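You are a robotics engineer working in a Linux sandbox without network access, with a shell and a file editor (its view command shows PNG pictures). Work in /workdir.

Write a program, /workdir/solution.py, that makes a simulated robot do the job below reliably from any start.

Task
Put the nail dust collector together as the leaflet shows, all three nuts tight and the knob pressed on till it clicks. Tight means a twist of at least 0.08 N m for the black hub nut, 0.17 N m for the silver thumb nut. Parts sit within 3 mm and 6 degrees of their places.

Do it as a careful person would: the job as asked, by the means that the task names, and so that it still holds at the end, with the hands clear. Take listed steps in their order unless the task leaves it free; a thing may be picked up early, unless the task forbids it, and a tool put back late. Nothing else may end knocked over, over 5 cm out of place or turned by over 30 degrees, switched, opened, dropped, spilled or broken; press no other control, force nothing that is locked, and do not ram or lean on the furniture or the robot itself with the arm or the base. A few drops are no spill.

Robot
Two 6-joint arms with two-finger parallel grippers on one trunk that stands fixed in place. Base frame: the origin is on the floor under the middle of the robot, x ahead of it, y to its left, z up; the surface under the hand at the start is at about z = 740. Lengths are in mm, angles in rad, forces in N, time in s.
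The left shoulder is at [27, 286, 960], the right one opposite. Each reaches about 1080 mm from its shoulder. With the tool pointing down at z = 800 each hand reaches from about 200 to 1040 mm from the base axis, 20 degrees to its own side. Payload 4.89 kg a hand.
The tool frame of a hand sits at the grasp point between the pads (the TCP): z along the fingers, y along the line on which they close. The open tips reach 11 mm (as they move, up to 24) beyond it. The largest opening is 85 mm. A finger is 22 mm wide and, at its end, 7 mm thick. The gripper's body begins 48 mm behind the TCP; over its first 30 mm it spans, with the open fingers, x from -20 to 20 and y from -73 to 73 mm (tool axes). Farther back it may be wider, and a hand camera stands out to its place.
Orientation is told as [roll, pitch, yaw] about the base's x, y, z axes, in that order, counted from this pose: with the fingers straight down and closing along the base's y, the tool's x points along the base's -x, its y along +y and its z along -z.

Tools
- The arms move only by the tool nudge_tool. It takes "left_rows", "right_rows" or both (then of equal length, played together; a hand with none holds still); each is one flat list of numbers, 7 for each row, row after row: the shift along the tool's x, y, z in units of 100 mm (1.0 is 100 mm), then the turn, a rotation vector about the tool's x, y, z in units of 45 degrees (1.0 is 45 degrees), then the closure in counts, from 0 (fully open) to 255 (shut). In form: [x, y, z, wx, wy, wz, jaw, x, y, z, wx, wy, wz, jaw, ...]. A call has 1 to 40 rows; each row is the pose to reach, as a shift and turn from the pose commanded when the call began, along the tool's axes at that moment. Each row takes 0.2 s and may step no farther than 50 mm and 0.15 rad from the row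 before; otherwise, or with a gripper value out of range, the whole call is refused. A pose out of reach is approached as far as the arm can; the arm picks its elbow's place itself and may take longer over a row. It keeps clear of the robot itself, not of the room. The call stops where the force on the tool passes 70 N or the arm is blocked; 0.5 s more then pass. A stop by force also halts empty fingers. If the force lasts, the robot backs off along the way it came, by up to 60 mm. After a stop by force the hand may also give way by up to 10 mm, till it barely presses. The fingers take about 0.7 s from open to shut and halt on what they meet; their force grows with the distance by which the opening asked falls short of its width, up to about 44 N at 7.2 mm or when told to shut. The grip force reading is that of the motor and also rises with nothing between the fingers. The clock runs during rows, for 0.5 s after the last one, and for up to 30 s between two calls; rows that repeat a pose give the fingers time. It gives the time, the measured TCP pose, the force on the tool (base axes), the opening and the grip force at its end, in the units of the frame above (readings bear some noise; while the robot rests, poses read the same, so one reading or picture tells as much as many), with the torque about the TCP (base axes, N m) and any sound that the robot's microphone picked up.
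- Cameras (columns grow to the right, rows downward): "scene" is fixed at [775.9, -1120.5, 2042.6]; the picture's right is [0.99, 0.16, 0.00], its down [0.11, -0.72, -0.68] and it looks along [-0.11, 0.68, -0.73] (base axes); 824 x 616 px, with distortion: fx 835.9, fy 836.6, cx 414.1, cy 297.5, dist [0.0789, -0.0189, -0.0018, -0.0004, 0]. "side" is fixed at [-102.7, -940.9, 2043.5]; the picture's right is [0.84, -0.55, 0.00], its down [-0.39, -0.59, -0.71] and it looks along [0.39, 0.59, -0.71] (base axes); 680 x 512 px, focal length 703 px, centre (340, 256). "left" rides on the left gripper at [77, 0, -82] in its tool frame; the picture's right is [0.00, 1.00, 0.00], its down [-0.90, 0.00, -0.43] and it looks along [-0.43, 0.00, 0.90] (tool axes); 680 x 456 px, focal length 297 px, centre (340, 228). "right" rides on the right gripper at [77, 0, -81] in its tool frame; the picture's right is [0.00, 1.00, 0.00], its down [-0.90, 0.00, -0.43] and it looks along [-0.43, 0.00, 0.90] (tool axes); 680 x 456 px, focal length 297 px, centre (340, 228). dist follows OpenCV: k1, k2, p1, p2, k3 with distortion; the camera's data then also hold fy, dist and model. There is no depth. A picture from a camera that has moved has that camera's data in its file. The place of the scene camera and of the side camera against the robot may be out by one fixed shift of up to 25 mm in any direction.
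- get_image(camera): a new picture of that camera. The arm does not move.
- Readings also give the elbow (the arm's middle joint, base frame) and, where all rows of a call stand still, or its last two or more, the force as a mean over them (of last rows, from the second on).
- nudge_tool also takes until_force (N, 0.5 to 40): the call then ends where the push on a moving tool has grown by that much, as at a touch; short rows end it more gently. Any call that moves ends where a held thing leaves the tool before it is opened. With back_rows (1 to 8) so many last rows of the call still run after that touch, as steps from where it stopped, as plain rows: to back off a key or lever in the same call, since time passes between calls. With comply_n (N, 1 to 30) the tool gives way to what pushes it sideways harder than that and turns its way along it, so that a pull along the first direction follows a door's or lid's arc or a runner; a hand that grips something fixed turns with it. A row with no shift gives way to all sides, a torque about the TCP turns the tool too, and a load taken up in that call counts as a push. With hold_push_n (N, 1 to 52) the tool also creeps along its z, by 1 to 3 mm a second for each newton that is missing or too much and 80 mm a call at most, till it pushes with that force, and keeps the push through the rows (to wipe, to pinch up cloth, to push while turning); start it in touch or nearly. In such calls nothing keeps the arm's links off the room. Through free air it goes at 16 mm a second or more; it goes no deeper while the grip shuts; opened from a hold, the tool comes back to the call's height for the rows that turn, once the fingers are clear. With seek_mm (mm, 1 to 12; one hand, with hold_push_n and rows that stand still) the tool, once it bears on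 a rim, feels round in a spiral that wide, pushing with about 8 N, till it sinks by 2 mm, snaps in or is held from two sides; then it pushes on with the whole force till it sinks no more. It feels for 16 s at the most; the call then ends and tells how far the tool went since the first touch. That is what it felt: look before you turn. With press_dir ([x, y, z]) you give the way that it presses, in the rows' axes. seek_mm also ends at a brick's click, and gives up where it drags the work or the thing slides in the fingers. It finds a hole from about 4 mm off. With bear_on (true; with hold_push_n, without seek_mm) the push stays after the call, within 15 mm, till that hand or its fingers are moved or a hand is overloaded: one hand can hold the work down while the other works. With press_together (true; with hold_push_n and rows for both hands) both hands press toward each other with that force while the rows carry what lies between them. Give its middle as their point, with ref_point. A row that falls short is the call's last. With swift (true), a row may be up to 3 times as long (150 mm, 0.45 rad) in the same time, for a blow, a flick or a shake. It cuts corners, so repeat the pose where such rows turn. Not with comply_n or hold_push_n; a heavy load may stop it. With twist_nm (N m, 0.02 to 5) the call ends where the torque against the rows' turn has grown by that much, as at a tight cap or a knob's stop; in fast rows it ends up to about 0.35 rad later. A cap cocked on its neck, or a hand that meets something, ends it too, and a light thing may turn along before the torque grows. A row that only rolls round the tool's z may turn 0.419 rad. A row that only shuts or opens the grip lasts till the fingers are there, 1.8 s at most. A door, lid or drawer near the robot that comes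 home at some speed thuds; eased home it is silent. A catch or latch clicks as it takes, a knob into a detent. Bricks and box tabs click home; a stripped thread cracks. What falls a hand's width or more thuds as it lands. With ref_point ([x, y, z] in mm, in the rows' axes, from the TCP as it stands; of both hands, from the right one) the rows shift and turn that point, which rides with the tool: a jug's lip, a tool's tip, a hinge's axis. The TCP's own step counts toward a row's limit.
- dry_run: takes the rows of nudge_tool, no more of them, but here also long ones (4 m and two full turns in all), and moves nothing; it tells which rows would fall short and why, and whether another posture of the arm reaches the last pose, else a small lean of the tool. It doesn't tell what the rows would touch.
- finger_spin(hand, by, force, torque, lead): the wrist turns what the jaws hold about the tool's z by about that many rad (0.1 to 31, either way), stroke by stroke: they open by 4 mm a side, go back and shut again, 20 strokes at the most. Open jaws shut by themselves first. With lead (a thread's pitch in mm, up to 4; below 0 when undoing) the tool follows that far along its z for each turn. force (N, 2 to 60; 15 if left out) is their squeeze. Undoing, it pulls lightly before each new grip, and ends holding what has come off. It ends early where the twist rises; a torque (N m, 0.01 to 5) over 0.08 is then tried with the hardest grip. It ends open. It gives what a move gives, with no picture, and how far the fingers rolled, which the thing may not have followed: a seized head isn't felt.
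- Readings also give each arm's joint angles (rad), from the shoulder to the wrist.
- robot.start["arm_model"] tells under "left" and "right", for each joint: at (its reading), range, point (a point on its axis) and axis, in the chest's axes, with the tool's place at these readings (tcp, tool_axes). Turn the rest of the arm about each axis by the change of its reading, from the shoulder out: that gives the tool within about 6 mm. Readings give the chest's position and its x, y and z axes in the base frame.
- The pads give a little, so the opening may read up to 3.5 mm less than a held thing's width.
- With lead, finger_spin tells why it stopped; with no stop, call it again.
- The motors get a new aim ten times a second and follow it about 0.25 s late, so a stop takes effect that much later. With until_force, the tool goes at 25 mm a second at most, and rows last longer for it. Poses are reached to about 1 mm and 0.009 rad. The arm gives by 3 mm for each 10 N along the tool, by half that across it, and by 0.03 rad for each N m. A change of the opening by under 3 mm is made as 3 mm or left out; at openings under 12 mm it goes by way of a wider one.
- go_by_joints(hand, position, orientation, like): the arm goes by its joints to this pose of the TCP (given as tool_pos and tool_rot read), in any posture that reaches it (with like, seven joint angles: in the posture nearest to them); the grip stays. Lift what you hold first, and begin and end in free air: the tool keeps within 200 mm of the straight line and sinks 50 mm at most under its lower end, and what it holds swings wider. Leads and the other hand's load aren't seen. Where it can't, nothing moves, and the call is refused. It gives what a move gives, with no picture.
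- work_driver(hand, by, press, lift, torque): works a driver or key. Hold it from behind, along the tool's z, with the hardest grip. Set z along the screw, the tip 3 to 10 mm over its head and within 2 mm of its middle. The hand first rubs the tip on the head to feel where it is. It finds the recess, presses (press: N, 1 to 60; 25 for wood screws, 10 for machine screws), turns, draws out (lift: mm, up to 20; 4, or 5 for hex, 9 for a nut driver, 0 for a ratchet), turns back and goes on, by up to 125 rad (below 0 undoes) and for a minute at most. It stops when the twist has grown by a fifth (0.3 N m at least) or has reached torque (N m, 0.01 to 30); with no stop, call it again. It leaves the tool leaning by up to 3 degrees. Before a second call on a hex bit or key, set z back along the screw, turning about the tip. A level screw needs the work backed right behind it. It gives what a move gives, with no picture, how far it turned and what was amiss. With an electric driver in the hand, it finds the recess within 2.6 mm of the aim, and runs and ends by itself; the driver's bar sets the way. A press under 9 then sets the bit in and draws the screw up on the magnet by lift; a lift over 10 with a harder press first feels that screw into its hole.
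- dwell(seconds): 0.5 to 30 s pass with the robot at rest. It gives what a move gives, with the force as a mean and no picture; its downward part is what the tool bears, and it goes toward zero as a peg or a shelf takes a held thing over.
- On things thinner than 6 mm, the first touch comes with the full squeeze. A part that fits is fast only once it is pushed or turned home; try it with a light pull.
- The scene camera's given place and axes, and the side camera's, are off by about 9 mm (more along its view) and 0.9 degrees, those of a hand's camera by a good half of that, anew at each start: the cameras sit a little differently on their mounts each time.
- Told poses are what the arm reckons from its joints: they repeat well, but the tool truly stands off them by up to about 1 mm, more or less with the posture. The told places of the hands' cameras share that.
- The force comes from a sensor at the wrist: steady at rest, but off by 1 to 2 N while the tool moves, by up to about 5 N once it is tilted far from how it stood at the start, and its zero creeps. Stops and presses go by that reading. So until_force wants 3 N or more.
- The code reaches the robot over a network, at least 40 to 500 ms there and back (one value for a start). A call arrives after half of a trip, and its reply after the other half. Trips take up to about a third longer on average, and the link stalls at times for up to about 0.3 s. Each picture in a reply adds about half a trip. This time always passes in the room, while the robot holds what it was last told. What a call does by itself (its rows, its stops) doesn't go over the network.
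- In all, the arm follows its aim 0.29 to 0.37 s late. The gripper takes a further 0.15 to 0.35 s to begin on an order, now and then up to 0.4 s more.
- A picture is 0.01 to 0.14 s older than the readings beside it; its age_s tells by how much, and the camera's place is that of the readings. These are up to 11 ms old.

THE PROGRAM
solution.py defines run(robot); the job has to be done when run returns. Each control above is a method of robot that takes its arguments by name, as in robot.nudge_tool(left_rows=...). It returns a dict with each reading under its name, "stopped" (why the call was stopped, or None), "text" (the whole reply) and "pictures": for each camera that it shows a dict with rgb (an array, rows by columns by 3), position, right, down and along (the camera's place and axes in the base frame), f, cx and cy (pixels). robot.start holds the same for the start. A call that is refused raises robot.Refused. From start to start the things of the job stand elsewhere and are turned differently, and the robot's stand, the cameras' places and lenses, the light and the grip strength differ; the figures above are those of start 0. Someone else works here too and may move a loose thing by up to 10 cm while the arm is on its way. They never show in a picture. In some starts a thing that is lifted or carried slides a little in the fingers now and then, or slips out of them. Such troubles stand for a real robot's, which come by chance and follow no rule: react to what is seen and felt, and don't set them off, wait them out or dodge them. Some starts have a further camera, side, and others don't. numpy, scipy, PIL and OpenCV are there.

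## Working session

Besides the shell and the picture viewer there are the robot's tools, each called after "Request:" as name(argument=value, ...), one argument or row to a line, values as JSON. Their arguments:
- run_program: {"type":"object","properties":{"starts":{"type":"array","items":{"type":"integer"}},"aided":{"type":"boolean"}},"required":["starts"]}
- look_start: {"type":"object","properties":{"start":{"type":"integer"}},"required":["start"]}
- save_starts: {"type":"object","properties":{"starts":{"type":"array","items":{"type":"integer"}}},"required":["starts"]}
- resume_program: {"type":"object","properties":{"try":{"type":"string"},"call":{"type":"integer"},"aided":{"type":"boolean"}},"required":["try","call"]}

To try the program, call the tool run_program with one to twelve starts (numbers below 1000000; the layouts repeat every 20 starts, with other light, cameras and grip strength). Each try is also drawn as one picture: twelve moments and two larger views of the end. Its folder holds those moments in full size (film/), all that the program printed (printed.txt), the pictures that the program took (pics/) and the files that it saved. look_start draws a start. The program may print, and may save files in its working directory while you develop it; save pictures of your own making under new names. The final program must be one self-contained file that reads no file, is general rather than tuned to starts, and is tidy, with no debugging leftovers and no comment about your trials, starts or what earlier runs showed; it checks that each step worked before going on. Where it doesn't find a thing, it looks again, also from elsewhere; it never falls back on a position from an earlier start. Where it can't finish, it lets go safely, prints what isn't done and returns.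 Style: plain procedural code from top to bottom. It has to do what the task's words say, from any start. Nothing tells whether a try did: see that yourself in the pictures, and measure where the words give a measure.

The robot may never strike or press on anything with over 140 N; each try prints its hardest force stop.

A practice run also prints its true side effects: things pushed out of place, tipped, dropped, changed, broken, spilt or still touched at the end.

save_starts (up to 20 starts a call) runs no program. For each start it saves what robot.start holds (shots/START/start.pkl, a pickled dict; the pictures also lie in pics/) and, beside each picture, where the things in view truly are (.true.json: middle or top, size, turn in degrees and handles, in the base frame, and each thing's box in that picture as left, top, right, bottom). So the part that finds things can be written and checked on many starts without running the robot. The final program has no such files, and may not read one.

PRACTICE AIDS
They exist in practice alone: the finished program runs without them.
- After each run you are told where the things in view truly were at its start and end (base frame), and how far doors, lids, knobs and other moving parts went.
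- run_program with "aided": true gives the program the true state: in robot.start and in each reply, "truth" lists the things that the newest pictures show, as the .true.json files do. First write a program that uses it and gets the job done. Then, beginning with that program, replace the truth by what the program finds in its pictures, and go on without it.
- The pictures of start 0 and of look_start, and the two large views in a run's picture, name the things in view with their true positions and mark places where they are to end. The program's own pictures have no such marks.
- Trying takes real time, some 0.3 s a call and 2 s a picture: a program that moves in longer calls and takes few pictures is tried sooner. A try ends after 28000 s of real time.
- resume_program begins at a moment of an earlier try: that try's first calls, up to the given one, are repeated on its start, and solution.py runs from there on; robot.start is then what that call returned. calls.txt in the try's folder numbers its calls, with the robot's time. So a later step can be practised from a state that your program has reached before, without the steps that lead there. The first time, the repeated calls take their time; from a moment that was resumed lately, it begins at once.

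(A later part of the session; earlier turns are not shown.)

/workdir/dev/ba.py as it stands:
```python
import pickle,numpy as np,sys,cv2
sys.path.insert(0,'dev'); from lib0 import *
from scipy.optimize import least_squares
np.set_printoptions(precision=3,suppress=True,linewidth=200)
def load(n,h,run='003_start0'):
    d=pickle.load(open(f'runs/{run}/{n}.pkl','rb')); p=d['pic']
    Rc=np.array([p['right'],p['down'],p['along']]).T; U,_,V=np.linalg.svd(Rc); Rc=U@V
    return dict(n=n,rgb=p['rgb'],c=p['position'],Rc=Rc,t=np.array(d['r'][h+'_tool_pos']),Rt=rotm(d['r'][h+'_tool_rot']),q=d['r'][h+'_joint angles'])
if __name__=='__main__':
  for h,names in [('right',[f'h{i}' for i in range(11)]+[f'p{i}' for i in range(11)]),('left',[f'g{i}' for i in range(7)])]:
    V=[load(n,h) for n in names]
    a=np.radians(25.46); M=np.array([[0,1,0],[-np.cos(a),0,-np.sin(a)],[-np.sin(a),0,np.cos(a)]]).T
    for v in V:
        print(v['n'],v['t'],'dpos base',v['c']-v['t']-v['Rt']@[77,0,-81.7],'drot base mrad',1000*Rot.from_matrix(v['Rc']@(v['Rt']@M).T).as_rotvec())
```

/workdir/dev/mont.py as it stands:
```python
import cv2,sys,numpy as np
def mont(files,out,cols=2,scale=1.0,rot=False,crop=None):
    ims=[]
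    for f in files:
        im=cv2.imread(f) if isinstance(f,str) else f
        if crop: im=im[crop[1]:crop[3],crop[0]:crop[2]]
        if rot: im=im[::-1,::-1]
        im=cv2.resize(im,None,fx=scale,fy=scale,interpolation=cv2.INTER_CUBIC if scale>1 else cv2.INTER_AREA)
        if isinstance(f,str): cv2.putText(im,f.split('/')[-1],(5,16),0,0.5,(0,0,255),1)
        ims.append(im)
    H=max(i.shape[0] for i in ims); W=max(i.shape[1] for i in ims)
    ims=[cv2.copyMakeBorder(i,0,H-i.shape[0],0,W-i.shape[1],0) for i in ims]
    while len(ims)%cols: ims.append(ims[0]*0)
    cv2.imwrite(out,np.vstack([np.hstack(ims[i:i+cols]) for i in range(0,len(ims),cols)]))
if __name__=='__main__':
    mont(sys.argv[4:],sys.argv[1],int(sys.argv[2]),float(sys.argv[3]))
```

View /workdir/dev/m1.png

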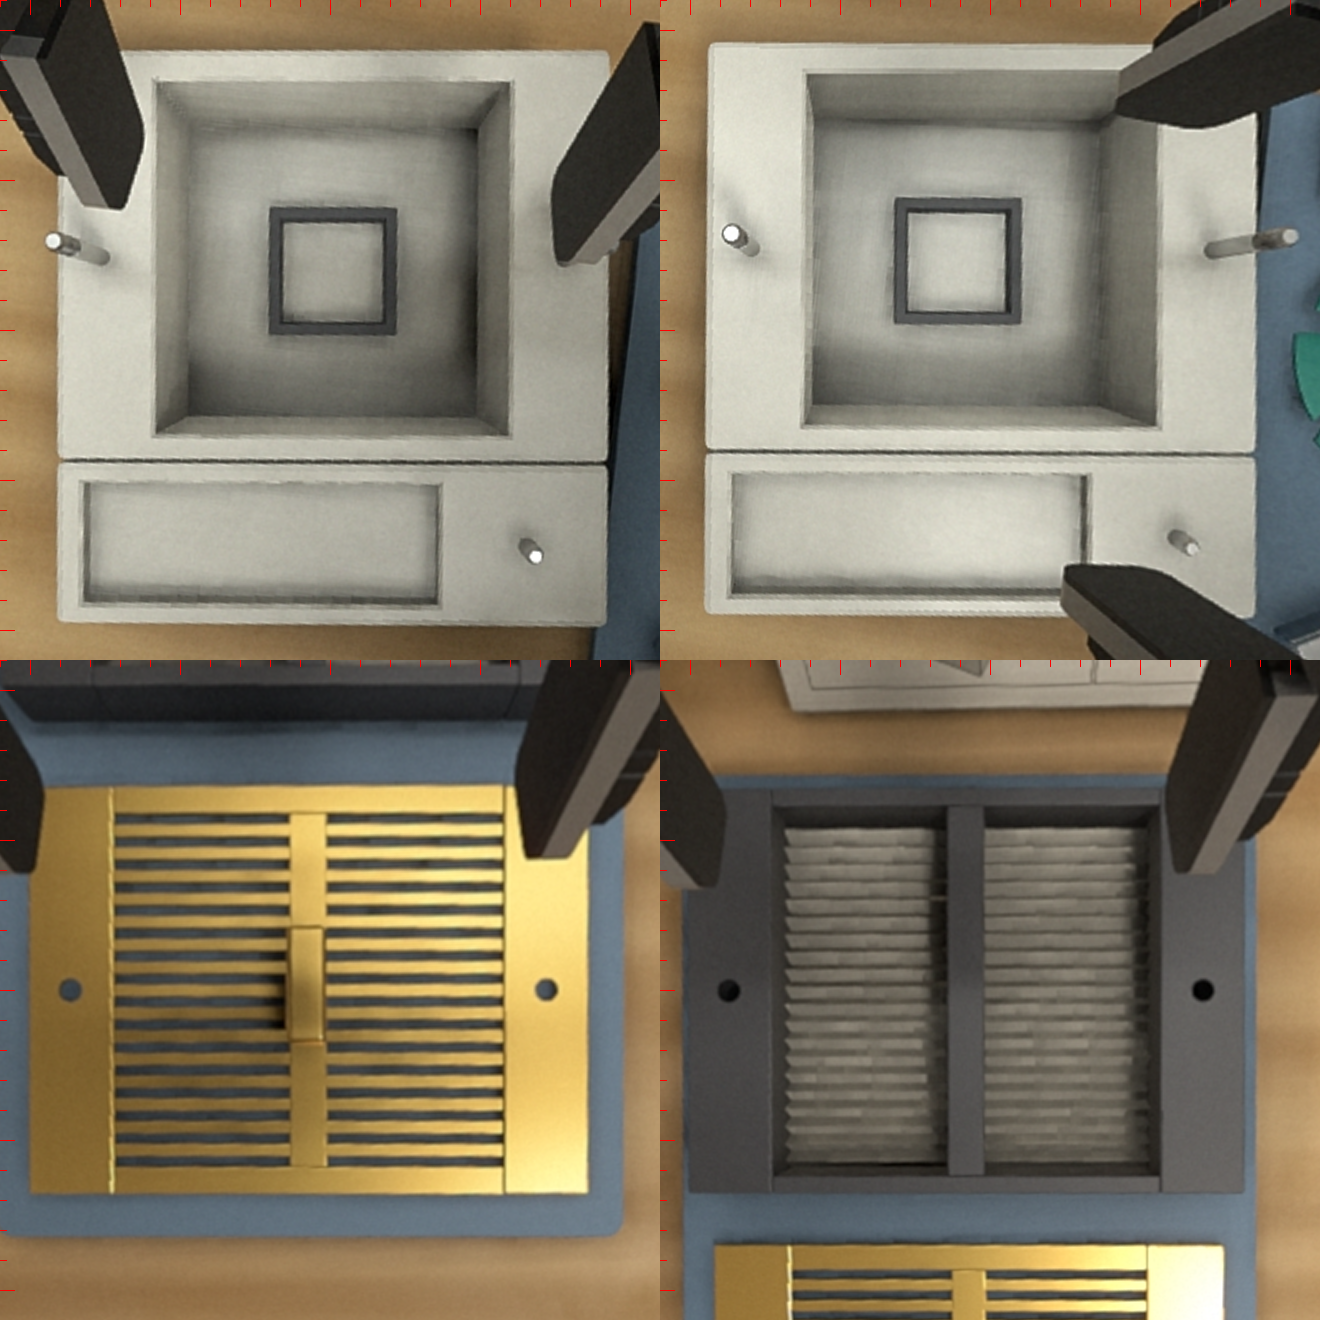

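```bash
cd /workdir; cat > dev/geo.py <<'E'
from ba import *
from mont import mont
f,cx,cy=297.3,339.5,227.5
def seg(a,b,n,trim=2):
    a=np.array(a,float);b=np.array(b,float);L=np.linalg.norm(b-a);t=(b-a)/L
    return np.c_[a+np.linspace(trim,L-trim,n)[:,None]*t,np.tile(t,(n,1))]
def rect(x0,x1,y0,y1,z,n,trim=3):
    c=[(x0,y0,z),(x1,y0,z),(x1,y1,z),(x0,y1,z)]
    return np.vstack([seg(c[i],c[(i+1)%4],n,trim) for i in range(4)])
def circ(x,y,z,r,n):
    a=np.arange(n)*2*np.pi/n
    return np.c_[x+r*np.cos(a),y+r*np.sin(a),a*0+z,-np.sin(a),np.cos(a),a*0]
def sil(x,y,z0,z1,r,eye,n):
    d=np.array([eye[0]-x,eye[1]-y]);D=np.linalg.norm(d);d/=D;s=np.array([-d[1],d[0]]);k=min(r/D,.99)
    return np.vstack([seg([*(np.array([x,y])+r*(k*d+q*np.sqrt(1-k*k)*s)),z0],[*(np.array([x,y])+r*(k*d+q*np.sqrt(1-k*k)*s)),z1],n,0) for q in(1,-1)])
def hidden(P,eye,boxes):
    d=eye-P; d/=np.linalg.norm(d,axis=1)[:,None]; d[abs(d)<1e-9]=1e-9; out=np.zeros(len(P),bool)
    for b in boxes:
        lo=np.array(b[0::2])+.4;hi=np.array(b[1::2])-.4
        t0=(lo-P)/d;t1=(hi-P)/d; a=np.minimum(t0,t1).max(1); z=np.maximum(t0,t1).min(1); out|=(z>a)&(z>0)
    return out
def proj(P,c,R,ff=f):
    q=(P-c)@R; return q[:,:2]/q[:,2:]*ff+[cx,cy]
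FM=np.zeros((456,680),np.uint8)
cv2.fillPoly(FM,[np.array([[205,265],[245,265],[248,335],[200,410],[480,410],[430,335],[432,265],[475,265],[560,345],[680,370],[680,456],[0,456],[0,370],[120,345]])],1)
def measure(v,uv,nn,L):
    if 'im' not in v: v['im']=cv2.GaussianBlur(v['rgb'].astype('f'),(0,0),0.6)
    s=np.arange(-L-1,L+1.01,.25); t=np.c_[-nn[:,1],nn[:,0]]; pr=0
    for k in(-1,0,1):
        q=(uv+k*t)[:,None]+s[None,:,None]*nn[:,None]
        pr=pr+cv2.remap(v['im'],q[...,0].astype('f'),q[...,1].astype('f'),cv2.INTER_CUBIC,borderMode=cv2.BORDER_REPLICATE)/3
    g=np.linalg.norm(pr[:,4:]-pr[:,:-4],axis=2); s=s[2:-2]
    pk=(g[:,1:-1]>=g[:,:-2])&(g[:,1:-1]>g[:,2:]); sc=g[:,1:-1]*pk*np.exp(-(s[1:-1]/L)**2)
    i=sc.argmax(1)+1; r=np.arange(len(i)); a,b,c=g[r,i-1],g[r,i],g[r,i+1]
    return s[i]+.25*np.clip(.5*(a-c)/(a-2*b+c-1e-9),-1,1),b*(sc.max(1)>0)
def fit(V,model,G,free,Ls=(8,5,3,2,1.5,1.5),pre='',thr=6,usetool=False,quiet=False):
    def cam(v,G):
        c,R=v['c'],v['Rc']
        if usetool:
            a=np.radians(25.46); M=np.array([[0,1,0],[-np.cos(a),0,-np.sin(a)],[-np.sin(a),0,np.cos(a)]]).T
            c,R=v['t']+v['Rt']@[77,0,-81.7],v['Rt']@M
        c=c+R@[G['mx'],G['my'],G['mz']]; R=R@Rot.from_rotvec(np.array([G['ra'],G['rb'],G['rc']])/1000).as_matrix()
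        Ro=Rot.from_rotvec([0,0,np.radians(G['yaw'])]).as_matrix()@Rot.from_rotvec(np.radians([G.get('tx',0),G.get('ty',0),0])).as_matrix()
        return (c-[G['x'],G['y'],G['z']])@Ro,Ro.T@R,f+G.get('df',0)
    for L in Ls:
        obs=[]
        for v in V:
            c,R,ff=cam(v,G); E,B=model(G,c); uv=proj(E[:,:3],c,R,ff); t=proj(E[:,:3]+E[:,3:]*.1,c,R,ff)-uv; t/=np.linalg.norm(t,axis=1)[:,None]; nn=np.c_[t[:,1],-t[:,0]]
            ok=~hidden(E[:,:3],c,B)&(uv>4).all(1)&(uv<[675,451]).all(1); ok[ok]&=FM[uv[ok,1].astype(int),uv[ok,0].astype(int)]==0
            off,g=measure(v,uv,nn,L); v['all']=uv[ok]; ok&=g>thr; obs.append((ok,(uv+off[:,None]*nn)[ok],nn[ok])); v['meas']=obs[-1][1]
        def res(x):
            H=dict(G,**dict(zip(free,x))); o=[]
            for v,(ok,m,nn) in zip(V,obs):
                c,R,ff=cam(v,H); E,_=model(H,c); o.append(np.sum((proj(E[ok,:3],c,R,ff)-m)*nn,1))
            return np.concatenate(o)
        x0=np.array([G[k] for k in free]); s=least_squares(lambda x:np.r_[res(x),(x-x0)*0.02],x0,loss='cauchy',f_scale=L/4,max_nfev=8); G=dict(G,**dict(zip(free,s.x)))
    if not quiet: print(pre,'n',len(s.fun),'med',round(np.median(abs(s.fun)),3),{k:round(float(G[k]),2) for k in free})
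    return G
def draw(v,sc=2):
    im=cv2.resize(v['rgb'][:,:,::-1],None,fx=sc,fy=sc,interpolation=cv2.INTER_CUBIC)
    for p in v['all']: cv2.circle(im,tuple(int(a) for a in (p+.5)*sc*16-8),16,(0,0,255),-1,cv2.LINE_AA,4)
    lo=np.maximum(v['all'].min(0)-12,0)*sc;hi=(v['all'].max(0)+12)*sc
    return im[int(lo[1]):int(hi[1]),int(lo[0]):int(hi[0])]
def housing(G,eye):
    g=G; H=g['H']
    E=[rect(-g['W'],g['W'],g['yf'],g['yb'],H,25,5),rect(-g['wx'],g['wx'],-g['wy'],g['wy'],H,16),rect(-g['so'],g['so'],-g['so'],g['so'],g['sz'],10),rect(-g['si'],g['si'],-g['si'],g['si'],g['sz'],10),
       rect(g['px0'],g['px1'],g['py0'],g['py1'],H,10),rect(-g['W'],g['W'],g['yf'],g['yb'],g['z0'],10,5),rect(-g['wx'],g['wx'],-g['wy'],g['wy'],g['fz'],10),rect(g['px0'],g['px1'],g['py0'],g['py1'],g['pz'],10)]
    for x,y,z,r in[(g['s1'],g['s1y'],g['st'],g['sr']),(g['s2'],g['s2y'],g['st'],g['sr']),(g['kx'],g['ky'],g['kt'],g['kr'])]:
        E+=[circ(x,y,z,r*g['cf'],10),sil(x,y,H+2,z-2,r,eye,6)]
    W=g['W'];B=[(-W,-g['wx'],-68,g['yb'],0,H),(g['wx'],W,-68,g['yb'],0,H),(-W,W,g['wy'],g['yb'],0,H),(-W,W,g['py1'],-g['wy'],0,H),(-W,W,g['yf'],g['py1'],0,g['pz']),(-W,W,g['yf'],g['py0'],0,H),(-W,g['px0'],g['yf'],-68,0,H),(g['px1'],W,g['yf'],-68,0,H)]
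    return np.vstack(E),B
M0=dict(mx=0,my=0,mz=0,ra=0,rb=0,rc=0,df=0)
if __name__=='__main__':
    V=[load(f'h{i}','right') for i in range(11)]
    a=np.radians(-84)
    G=dict(M0,x=646-26*np.sin(a),y=42+26*np.cos(a),z=740,yaw=-84,H=53,W=91.7,yf=-122,yb=69,wx=59.5,wy=59,so=25.5,si=21,sz=12,px0=-83.5,px1=36,py0=-115.3,py1=-75,z0=0,fz=5,pz=47,s1=79,s2=-79,s1y=0,s2y=0,st=88,sr=3,kx=65,ky=-96,kt=63,kr=3,cf=.9)
    P=['x','y','z','yaw']; C=['mx','my','mz','ra','rb','rc']
    G=fit(V,housing,G,P+C,Ls=(10,7,5))
    geo=[k for k in G if k not in P+C+['H','df']]
    G=fit(V,housing,G,P+C+geo,Ls=(5,3,2,1.5))
    pickle.dump(G,open('dev/G.pkl','wb'))
    mont([draw(V[i]) for i in(0,3,5,10)],'dev/m1.png',2)
    fit(V,housing,G,P+C+['df'],Ls=(1.5,1.5),pre='df')
    fit(V,housing,G,P+C,Ls=(1.5,1.5),pre='cam')
    fit(V,housing,G,P+C,Ls=(2,1.5,1.5),pre='tool',usetool=True)
    for v in V: fit([v],housing,dict(G,tx=0,ty=0),P+['tx','ty'],Ls=(1.5,1.5),pre=v['n'])
E
time python3 dev/geo.py
```

```text
 n 4123 med 0.656 {'x': 673.32, 'y': 44.57, 'z': 740.26, 'yaw': -84.14, 'mx': -0.57, 'my': 3.74, 'mz': 0.3, 'ra': 2.08, 'rb': 6.85, 'rc': -0.75}
 n 4130 med 0.188 {'x': 674.01, 'y': 44.73, 'z': 740.36, 'yaw': -84.15, 'mx': -0.67, 'my': 3.88, 'mz': -5.67, 'ra': 2.13, 'rb': 7.24, 'rc': -1.18, 'W': 94.32, 'yf': -125.49, 'yb': 71.14, 'wx': 60.52, 'wy': 60.56, 'so': 26.63, 'si': 20.4, 'sz': 11.16, 'px0': -85.26, 'px1': 36.76, 'py0': -118.48, 'py1': -77.11, 'z0': 2.69, 'fz': 7.86, 'pz': 47.12, 's1': 78.65, 's2': -78.8, 's1y': -0.08, 's2y': -0.06, 'st': 88.44, 'sr': 2.96, 'kx': 66.5, 'ky': -97.93, 'kt': 63.26, 'kr': 2.97, 'cf': 0.65}
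df n 4102 med 0.191 {'x': 674.01, 'y': 44.73, 'z': 740.35, 'yaw': -84.15, 'mx': -0.67, 'my': 3.8, 'mz': -6.29, 'ra': 1.76, 'rb': 7.2, 'rc': -1.13, 'df': 0.91}
cam n 4102 med 0.189 {'x': 674.01, 'y': 44.73, 'z': 740.37, 'yaw': -84.15, 'mx': -0.66, 'my': 3.89, 'mz': -5.68, 'ra': 2.16, 'rb': 7.18, 'rc': -1.05}
tool n 4100 med 0.216 {'x': 673.17, 'y': 44.62, 'z': 740.33, 'yaw': -84.09, 'mx': -0.74, 'my': 3.98, 'mz': -5.65, 'ra': 1.47, 'rb': 7.24, 'rc': -1.11}
h0 n 383 med 0.209 {'x': 674.03, 'y': 44.8, 'z': 740.35, 'yaw': -84.12, 'tx': 0.14, 'ty': -0.01}
h1 n 372 med 0.129 {'x': 674.07, 'y': 44.69, 'z': 740.31, 'yaw': -84.15, 'tx': 0.02, 'ty': -0.04}
h2 n 377 med 0.189 {'x': 674.08, 'y': 44.55, 'z': 740.08, 'yaw': -84.17, 'tx': 0.01, 'ty': -0.05}
h3 n 361 med 0.149 {'x': 673.94, 'y': 44.7, 'z': 740.51, 'yaw': -84.16, 'tx': -0.02, 'ty': -0.04}
h4 n 375 med 0.099 {'x': 673.95, 'y': 44.83, 'z': 740.25, 'yaw': -84.14, 'tx': -0.01, 'ty': -0.04}
h5 n 405 med 0.246 {'x': 674.15, 'y': 44.76, 'z': 740.24, 'yaw': -84.13, 'tx': 0.08, 'ty': -0.0}
h6 n 406 med 0.16 {'x': 673.91, 'y': 44.74, 'z': 740.36, 'yaw': -84.14, 'tx': 0.02, 'ty': -0.03}
h7 n 363 med 0.15 {'x': 674.01, 'y': 44.71, 'z': 740.48, 'yaw': -84.15, 'tx': -0.0, 'ty': -0.04}
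h8 n 386 med 0.184 {'x': 674.13, 'y': 44.47, 'z': 740.4, 'yaw': -84.13, 'tx': 0.04, 'ty': -0.06}
h9 n 381 med 0.103 {'x': 674.03, 'y': 44.72, 'z': 740.36, 'yaw': -84.14, 'tx': 0.03, 'ty': -0.09}
h10 n 349 med 0.164 {'x': 674.03, 'y': 44.78, 'z': 740.69, 'yaw': -84.13, 'tx': 0.08, 'ty': -0.03}
real	0m22.351s
user	0m29.147s
sys	0m0.137s
```

View /workdir/dev/m1.png

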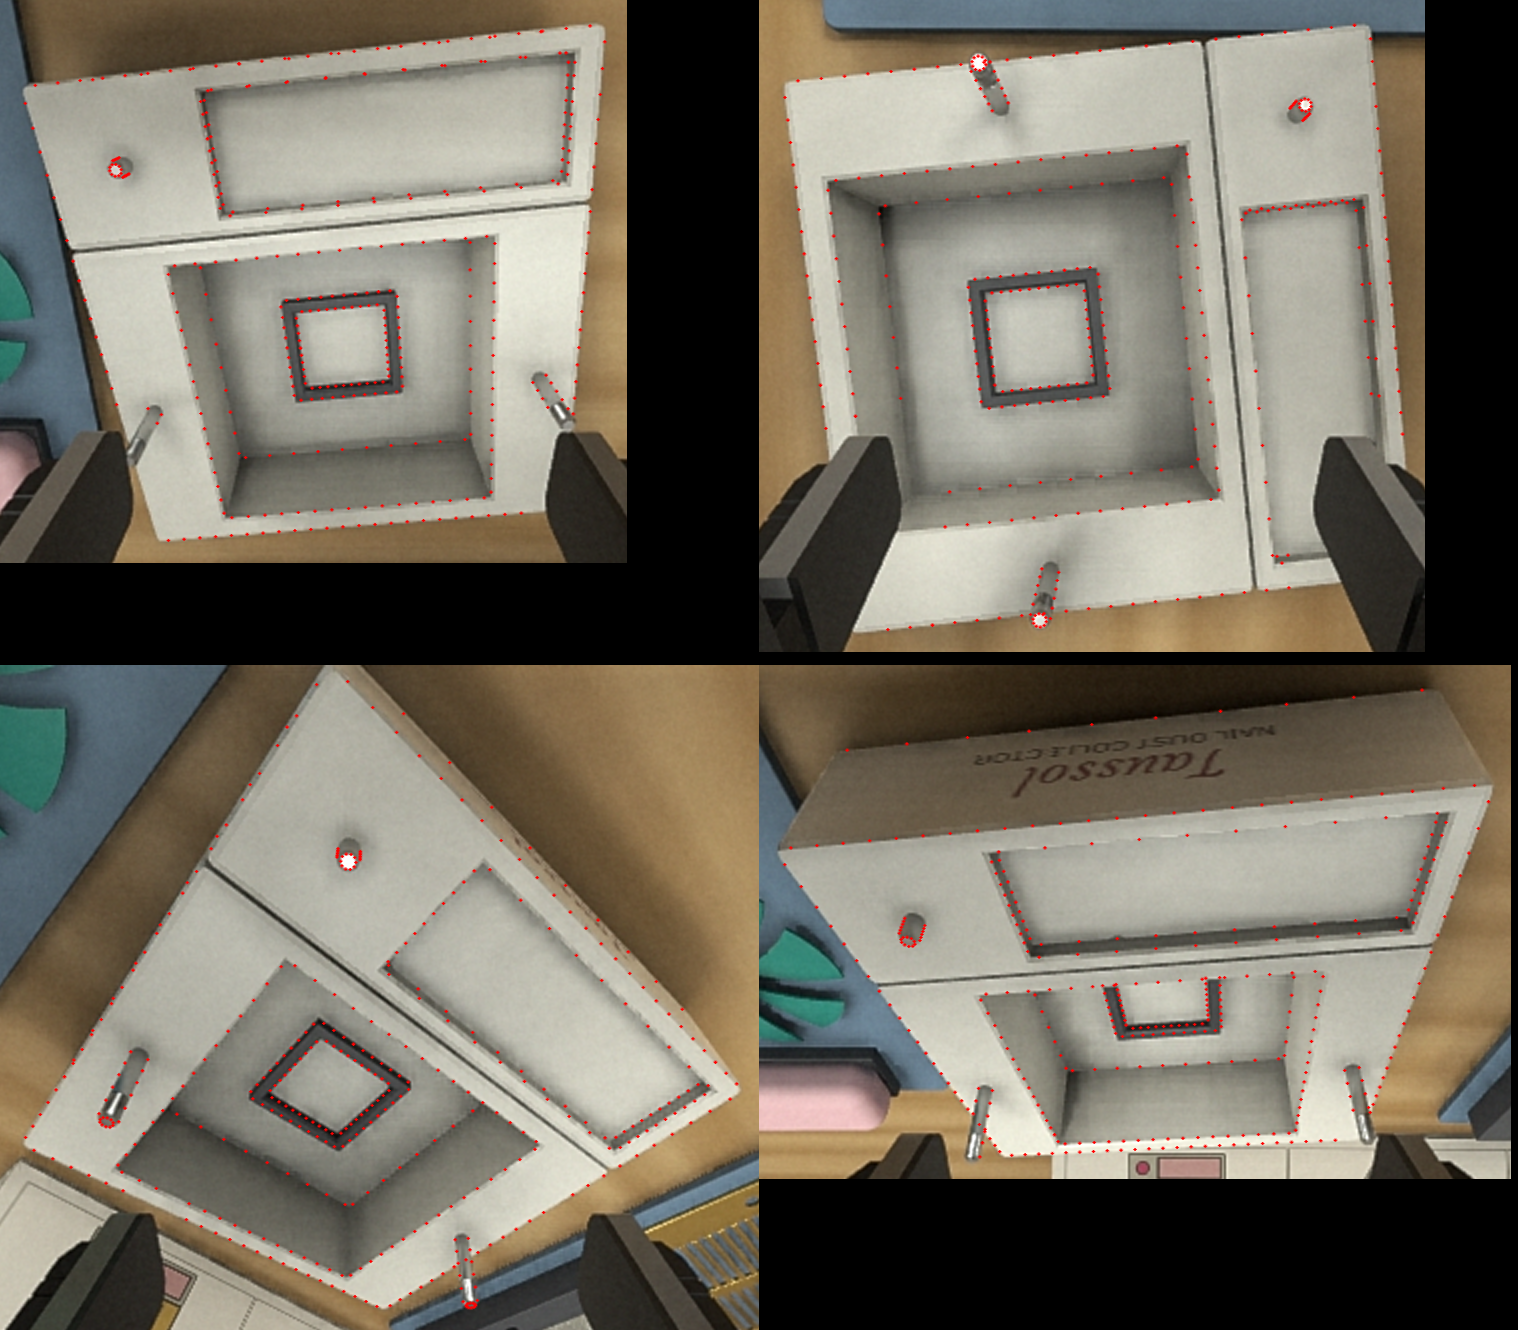

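```bash
cd /workdir; cat > dev/geo2.py <<'E'
from geo import *
G0=pickle.load(open('dev/G.pkl','rb')); M={k:G0[k] for k in M0}
def cond(E,eye,sign,c=(0,0),rnd=False):
    n=np.c_[E[:,4],-E[:,3],E[:,5]*0]
    return E,(np.sum((eye-E[:,:3])*n,1)*sign>0)
class Mod:
    def __init__(s,f): s.f=f; s.keep={}
    def __call__(s,G,eye):
        items,B=s.f(G,eye); out=[]
        for it in items:
            if isinstance(it,tuple):
                E,k=it; out.append(np.c_[E,k])
            else: out.append(np.c_[it,np.ones(len(it))])
        E=np.vstack(out); s.k=E[:,6]>0
        return E[:,:6],B
import geo
_h=geo.hidden
def fitm(V,f,G,free,**k):
    m=Mod(f); geo.hidden=lambda P,e,B: _h(P,e,B)|~m.k
    return fit(V,m,G,free,**k)
R=lambda *n:[load(a,'right') for a in n]; R2=lambda *n:[load(a,'right','002_start0') for a in n]
def housing2(g,eye):
    it=[cond(rect(-g['so'],g['so'],-g['so'],g['so'],g['sz'],10),eye,-1),cond(rect(-g['so'],g['so'],-g['so'],g['so'],g['fz'],10),eye,1),cond(rect(-g['si'],g['si'],-g['si'],g['si'],g['sz'],10),eye,1),cond(rect(-g['si'],g['si'],-g['si'],g['si'],g['fz2'],10),eye,-1)]
    return it,housing(g,eye)[1]
def outer(g,eye):
    r=lambda z,d: rect(-g['W']+d,g['W']-d,g['yf']+d,g['yb']-d,z,25,5)
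    return [cond(r(g['Ha'],0),eye,-1),cond(r(g['Hb'],g['d']),eye,1),cond(r(g['z0'],0),eye,1)],[]
def nut(g,eye):
    return [circ(0,0,g['h'],g['r'],40),circ(0,0,g['h'],g['rh'],16),cond(circ(0,0,g['hc'],g['r'],40),eye,1),sil(0,0,g['hc']+1,g['h']-1,g['r'],eye,5),cond(circ(0,0,0,g['rc_'],30),eye,1)],[(-g['r']*.8,g['r']*.8,-g['r']*.8,g['r']*.8,g['hc'],g['h'])]
def knob(g,eye):
    return [circ(0,0,g['h'],g['rt'],40),cond(circ(0,0,0,g['r'],40),eye,1),sil(0,0,1,g['h']-1,g['r'],eye,8)],[]
def motor(g,eye):
    w=g['w']; return [rect(-w,w,-w,w,g['h'],14,2),cond(rect(-w,w,-w,w,0,14,2),eye,1),circ(0,0,g['st'],g['sr']*.8,10),sil(0,0,g['h']+2,g['h']+14,g['sr'],eye,8)],[]
def fan(g,eye):
    return [circ(0,0,g['h'],g['r'],40),circ(0,0,g['h'],g['rh'],16)],[]
def filt(g,eye):
    a,b=g['a'],g['b']
    return [cond(rect(-a,a,-b,b,g['h'],25),eye,-1),cond(rect(-a,a,-b,b,0,25),eye,1),circ(g['hx'],0,g['h'],g['rh'],16),circ(-g['hx'],0,g['h'],g['rh'],16),rect(g['rb_'],g['ix'],-g['iy'],g['iy'],g['h'],14),rect(-g['ix'],-g['rb_'],-g['iy'],g['iy'],g['h'],14)],[]
def grille(g,eye):
    a,b=g['a'],g['b']
    return [rect(-a,a,-b,b,g['h'],25),circ(g['hx'],0,g['h'],g['rh'],16),circ(-g['hx'],0,g['h'],g['rh'],16),rect(-g['tw'],g['tw'],-g['tl'],g['tl'],g['th'],8,1.5)],[]
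if __name__=='__main__':
    out=[]
    V=R(*[f'h{i}' for i in range(11)])
    fitm(V,housing2,dict(G0,sz=13,fz=8,fz2=8,si=21),['so','si','sz','fz','fz2'],Ls=(2,1.5,1.5),pre='seat')
    fitm(V,outer,dict(G0,Ha=53,Hb=53,d=0,z0=1),['W','yf','yb','Ha','Hb','d','z0'],Ls=(2,1.5,1.5),pre='outer')
    V=R('p5','p6','p7')+R2('r0','r3','r5','r6'); G=fitm(V,nut,dict(M,x=528.7,y=-233,z=748.3,yaw=0,h=13,r=11,rh=3,hc=4,rc_=8),['x','y','h','r','rh','hc','rc_'],Ls=(4,3,2,1.5),thr=3,pre='hub'); out+=[draw(V[i],6) for i in(1,2)]
    V=R('p5','p6','p7')+R2('r3','r4','r5'); G=fitm(V,nut,dict(M,x=617.7,y=-274,z=748.3,yaw=0,h=14,r=12.5,rh=3,hc=4,rc_=9),['x','y','h','r','rh','hc','rc_'],Ls=(4,3,2,1.5),pre='thumb'); out+=[draw(V[i],6) for i in(1,2)]
    V=R('p8')+R2('r4'); G=fitm(V,nut,dict(M,x=653.7,y=-354,z=740.3,yaw=0,h=14,r=12.5,rh=3,hc=4,rc_=9),['x','y','h','r','rh','hc','rc_'],Ls=(4,3,2,1.5),pre='thumb2'); out+=[draw(V[i],6) for i in(0,)]
    V=R('p5','p6','p7')+R2('r3','r4','r5'); G=fitm(V,knob,dict(M,x=561.7,y=-282,z=748.3,yaw=0,h=17,r=13,rt=12.5),['x','y','h','r','rt'],Ls=(4,3,2,1.5),pre='knob'); out+=[draw(V[i],6) for i in(2,)]
    V=R('p3','p4')+R2('r0','r6'); G=fitm(V,motor,dict(M,x=527.7,y=-129,z=748.3,yaw=-153,w=20,h=14,st=41,sr=2.6),['x','y','yaw','h','w','st','sr'],Ls=(5,3,2,1.5),pre='motor'); out+=[draw(V[i],4) for i in(1,)]
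    V=R('p0','p1','p2','p9')+R2('r1','r7'); G=fitm(V,fan,dict(M,x=650.7,y=-150,z=748.3,yaw=0,h=16,r=14,rh=3),['x','y','h','r','rh'],Ls=(4,3,2,1.5),pre='fan'); out+=[draw(V[i],6) for i in(2,)]
    mont(out,'dev/m1.png',4)
    V=[load(f'g{i}','left') for i in (3,4,5,6)]; C=['mx','my','mz','ra','rb','rc']; P=['x','y','z','yaw']
    G=dict(M0,x=722,y=328,z=748,yaw=-92,a=92,b=67,h=20,hx=78.7,rh=3.8,rb_=6,ix=65,iy=61)
    G=fitm(V,filt,dict(G,mx=5),['x','y','yaw']+C,Ls=(14,10,7,5,3),pre='filt'); G=fitm(V,filt,G,['x','y','yaw']+C+['hx','rh','rb_','ix','iy','h'],Ls=(3,2,1.5),pre='filt'); out=[draw(V[i]) for i in(1,2)]
    V=[load(f'g{i}','left') for i in (0,1,2)]
    G=fitm(V,grille,dict(G,x=566,y=333,h=2,tw=5,tl=17,th=18),['x','y','yaw','a','b','h','hx','rh','tw','tl','th'],Ls=(5,3,2,1.5),pre='grille'); out+=[draw(V[i]) for i in(1,2)]
    mont(out,'dev/m2.png',2,0.8)
E
time python3 dev/geo2.py
```

```text
seat n 857 med 0.086 {'so': 26.28, 'si': 20.77, 'sz': 13.16, 'fz': 8.77, 'fz2': 8.18}
outer n 1071 med 0.145 {'W': 94.45, 'yf': -125.71, 'yb': 71.24, 'Ha': 52.78, 'Hb': 53.21, 'd': 0.38, 'z0': 3.15}
hub n 605 med 0.549 {'x': 528.37, 'y': -232.43, 'h': 13.16, 'r': 10.65, 'rh': 3.22, 'hc': 4.47, 'rc_': 8.08}
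thumb n 496 med 0.245 {'x': 618.64, 'y': -273.97, 'h': 14.27, 'r': 11.34, 'rh': 3.11, 'hc': 3.74, 'rc_': 8.41}
thumb2 n 176 med 0.305 {'x': 653.76, 'y': -353.24, 'h': 14.18, 'r': 12.04, 'rh': 2.93, 'hc': 4.41, 'rc_': 8.1}
knob n 391 med 0.29 {'x': 561.91, 'y': -281.96, 'h': 17.15, 'r': 13.31, 'rt': 12.1}
motor n 390 med 0.239 {'x': 527.85, 'y': -128.63, 'yaw': -153.22, 'h': 13.73, 'w': 19.84, 'st': 40.45, 'sr': 2.94}
fan n 327 med 0.43 {'x': 650.47, 'y': -149.65, 'h': 16.42, 'r': 14.62, 'rh': 3.17}
filt n 464 med 0.774 {'x': 721.9, 'y': 330.01, 'yaw': -87.06, 'mx': 3.43, 'my': -4.09, 'mz': 0.99, 'ra': -16.68, 'rb': 12.01, 'rc': -84.75}
filt n 387 med 0.42 {'x': 722.16, 'y': 330.07, 'yaw': -86.92, 'mx': 3.11, 'my': -2.83, 'mz': 0.53, 'ra': -11.59, 'rb': 14.55, 'rc': -86.68, 'hx': 79.33, 'rh': 2.87, 'rb_': 5.79, 'ix': 64.6, 'iy': 60.87, 'h': 20.4}
grille n 259 med 0.415 {'x': 566.1, 'y': 334.24, 'yaw': -87.53, 'a': 91.87, 'b': 67.28, 'h': 3.54, 'hx': 77.87, 'rh': 2.35, 'tw': 5.14, 'tl': 17.85, 'th': 17.95}
real	0m6.532s
user	0m6.189s
sys	0m0.417s
```

View /workdir/dev/m1.png

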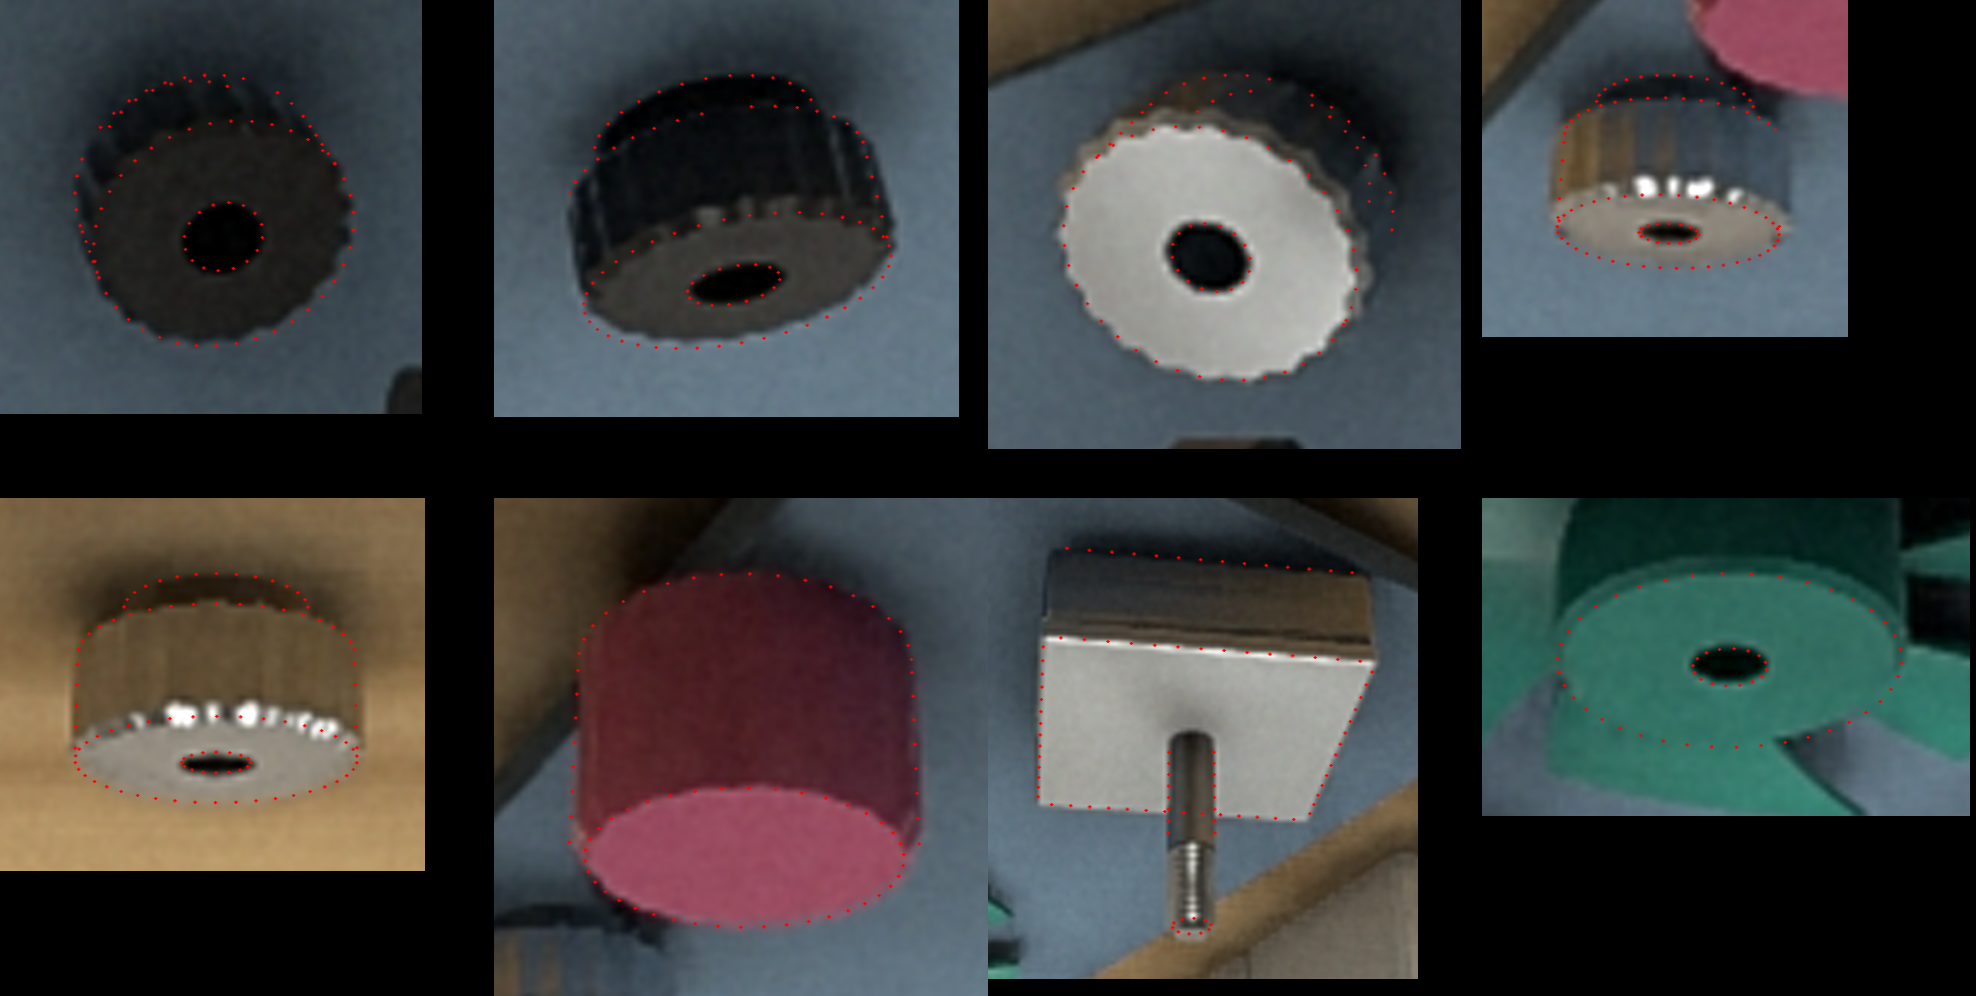

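```bash
cd /workdir; cat > dev/fing.py <<'E'
from geo import *
G=pickle.load(open('dev/G.pkl','rb'))
a=np.radians(25.47); M=np.array([[0,1,0],[-np.cos(a),0,-np.sin(a)],[-np.sin(a),0,np.cos(a)]]).T
c=np.array([77.05,0,-81.7])+M@[G['mx'],G['my'],G['mz']]; R=M@Rot.from_rotvec(np.array([G['ra'],G['rb'],G['rc']])/1000).as_matrix()
out=[]
for n,gap in [('h0',85.3),('j100',52.6),('j150',35.3),('j200',18.4),('j255',0)]:
    v=load(n,'right'); X=11; q=np.stack(np.meshgrid(np.arange(-80,80,.2),np.arange(-70,40,.2)),-1); P=np.dstack([q[...,0]*0+X,q]).reshape(-1,3)
    uv=proj(P,c,R).reshape(q.shape).astype('f'); im=cv2.remap(v['rgb'],uv[...,0],uv[...,1],cv2.INTER_CUBIC)[:,:,::-1]; im=np.clip((im/255.)**.55*255,0,255).astype('u1').copy()
    for k in range(-80,80,10): cv2.line(im,((k+80)*5,0),((k+80)*5,550),(0,0,255) if k==0 else (0,160,0),1)
    for k in range(-70,40,10): cv2.line(im,(0,(k+70)*5),(800,(k+70)*5),(0,0,255) if k==0 else (0,160,0),1)
    cv2.putText(im,str(gap),(5,540),0,1,(0,0,255),2); out.append(im)
mont(out[:4],'dev/m1.png',2)
E
python3 dev/fing.py; python3 - <<'E'
import json,collections
d=collections.defaultdict(set)
for s in range(20):
    for c in ['scene','left','right','side']:
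        for x in json.load(open(f'/workdir/shots/{s}/pics/000_{c}.true.json'))['things']:
            if 'size' in x: d[x['name']].add(tuple(x['size']))
print(dict(d))
E
```

```text
{'collector housing': {(188.0, 196.0, 88.0)}, 'fan motor': {(40.0, 40.0, 41.0)}, 'fan wheel': {(103.0, 104.0, 16.0)}, 'pleated filter': {(184.0, 134.0, 20.0)}, 'grille': {(184.0, 134.0, 18.0)}, 'wrist pad': {(119.0, 39.0, 33.0)}, 'black hub nut': {(22.0, 22.0, 13.0)}, 'silver thumb nut': {(25.0, 25.0, 14.0)}, 'speed knob': {(26.0, 26.0, 17.0)}, 'parts board': {(210.0, 320.0, 8.0), (210.0, 260.0, 8.0)}, 'dust collector leaflet': {(420.0, 193.0, 265.0)}}
```

View /workdir/dev/m1.png

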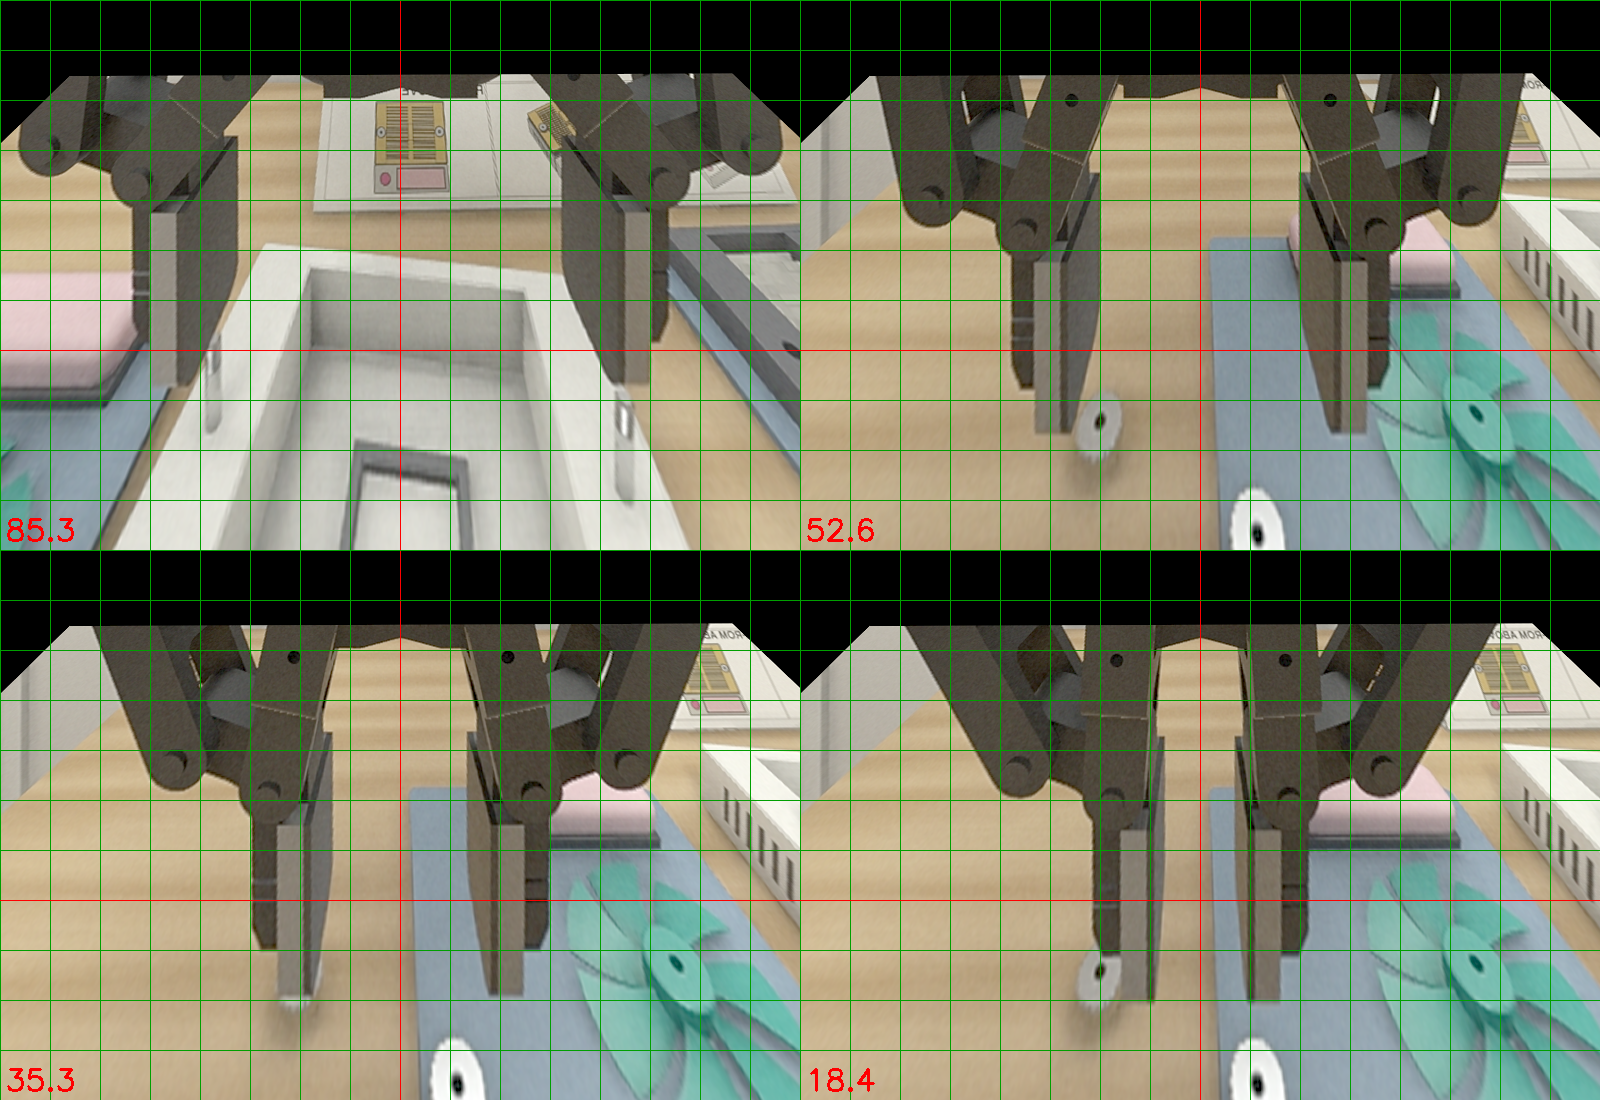

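Request:
save_starts(
  starts=[20,21,22,23,24,25,26,27,28,29,30,31,32,33,34,35,36,37,38,39],
)

```text
shots/20: start.pkl, pics/000_scene.true.json, pics/000_right.true.json, pics/000_left.true.json, pics/000_side.true.json
shots/21: start.pkl, pics/000_scene.true.json, pics/000_right.true.json, pics/000_left.true.json, pics/000_side.true.json
shots/22: start.pkl, pics/000_scene.true.json, pics/000_right.true.json, pics/000_left.true.json, pics/000_side.true.json
shots/23: start.pkl, pics/000_scene.true.json, pics/000_right.true.json, pics/000_left.true.json, pics/000_side.true.json
shots/24: start.pkl, pics/000_scene.true.json, pics/000_right.true.json, pics/000_left.true.json, pics/000_side.true.json
shots/25: start.pkl, pics/000_scene.true.json, pics/000_right.true.json, pics/000_left.true.json, pics/000_side.true.json
shots/26: start.pkl, pics/000_scene.true.json, pics/000_right.true.json, pics/000_left.true.json, pics/000_side.true.json
shots/27: start.pkl, pics/000_scene.true.json, pics/000_right.true.json, pics/000_left.true.json, pics/000_side.true.json
shots/28: start.pkl, pics/000_scene.true.json, pics/000_right.true.json, pics/000_left.true.json, pics/000_side.true.json
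shots/29: start.pkl, pics/000_scene.true.json, pics/000_right.true.json, pics/000_left.true.json, pics/000_side.true.json
shots/30: start.pkl, pics/000_scene.true.json, pics/000_right.true.json, pics/000_left.true.json, pics/000_side.true.json
shots/31: start.pkl, pics/000_scene.true.json, pics/000_right.true.json, pics/000_left.true.json, pics/000_side.true.json
shots/32: start.pkl, pics/000_scene.true.json, pics/000_right.true.json, pics/000_left.true.json, pics/000_side.true.json
shots/33: start.pkl, pics/000_scene.true.json, pics/000_right.true.json, pics/000_left.true.json, pics/000_side.true.json
shots/34: start.pkl, pics/000_scene.true.json, pics/000_right.true.json, pics/000_left.true.json, pics/000_side.true.json
shots/35: start.pkl, pics/000_scene.true.json, pics/000_right.true.json, pics/000_left.true.json, pics/000_side.true.json
shots/36: start.pkl, pics/000_scene.true.json, pics/000_right.true.json, pics/000_left.true.json, pics/000_side.true.json
shots/37: start.pkl, pics/000_scene.true.json, pics/000_right.true.json, pics/000_left.true.json, pics/000_side.true.json
shots/38: start.pkl, pics/000_scene.true.json, pics/000_right.true.json, pics/000_left.true.json, pics/000_side.true.json
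shots/39: start.pkl, pics/000_scene.true.json, pics/000_right.true.json, pics/000_left.true.json, pics/000_side.true.json
```

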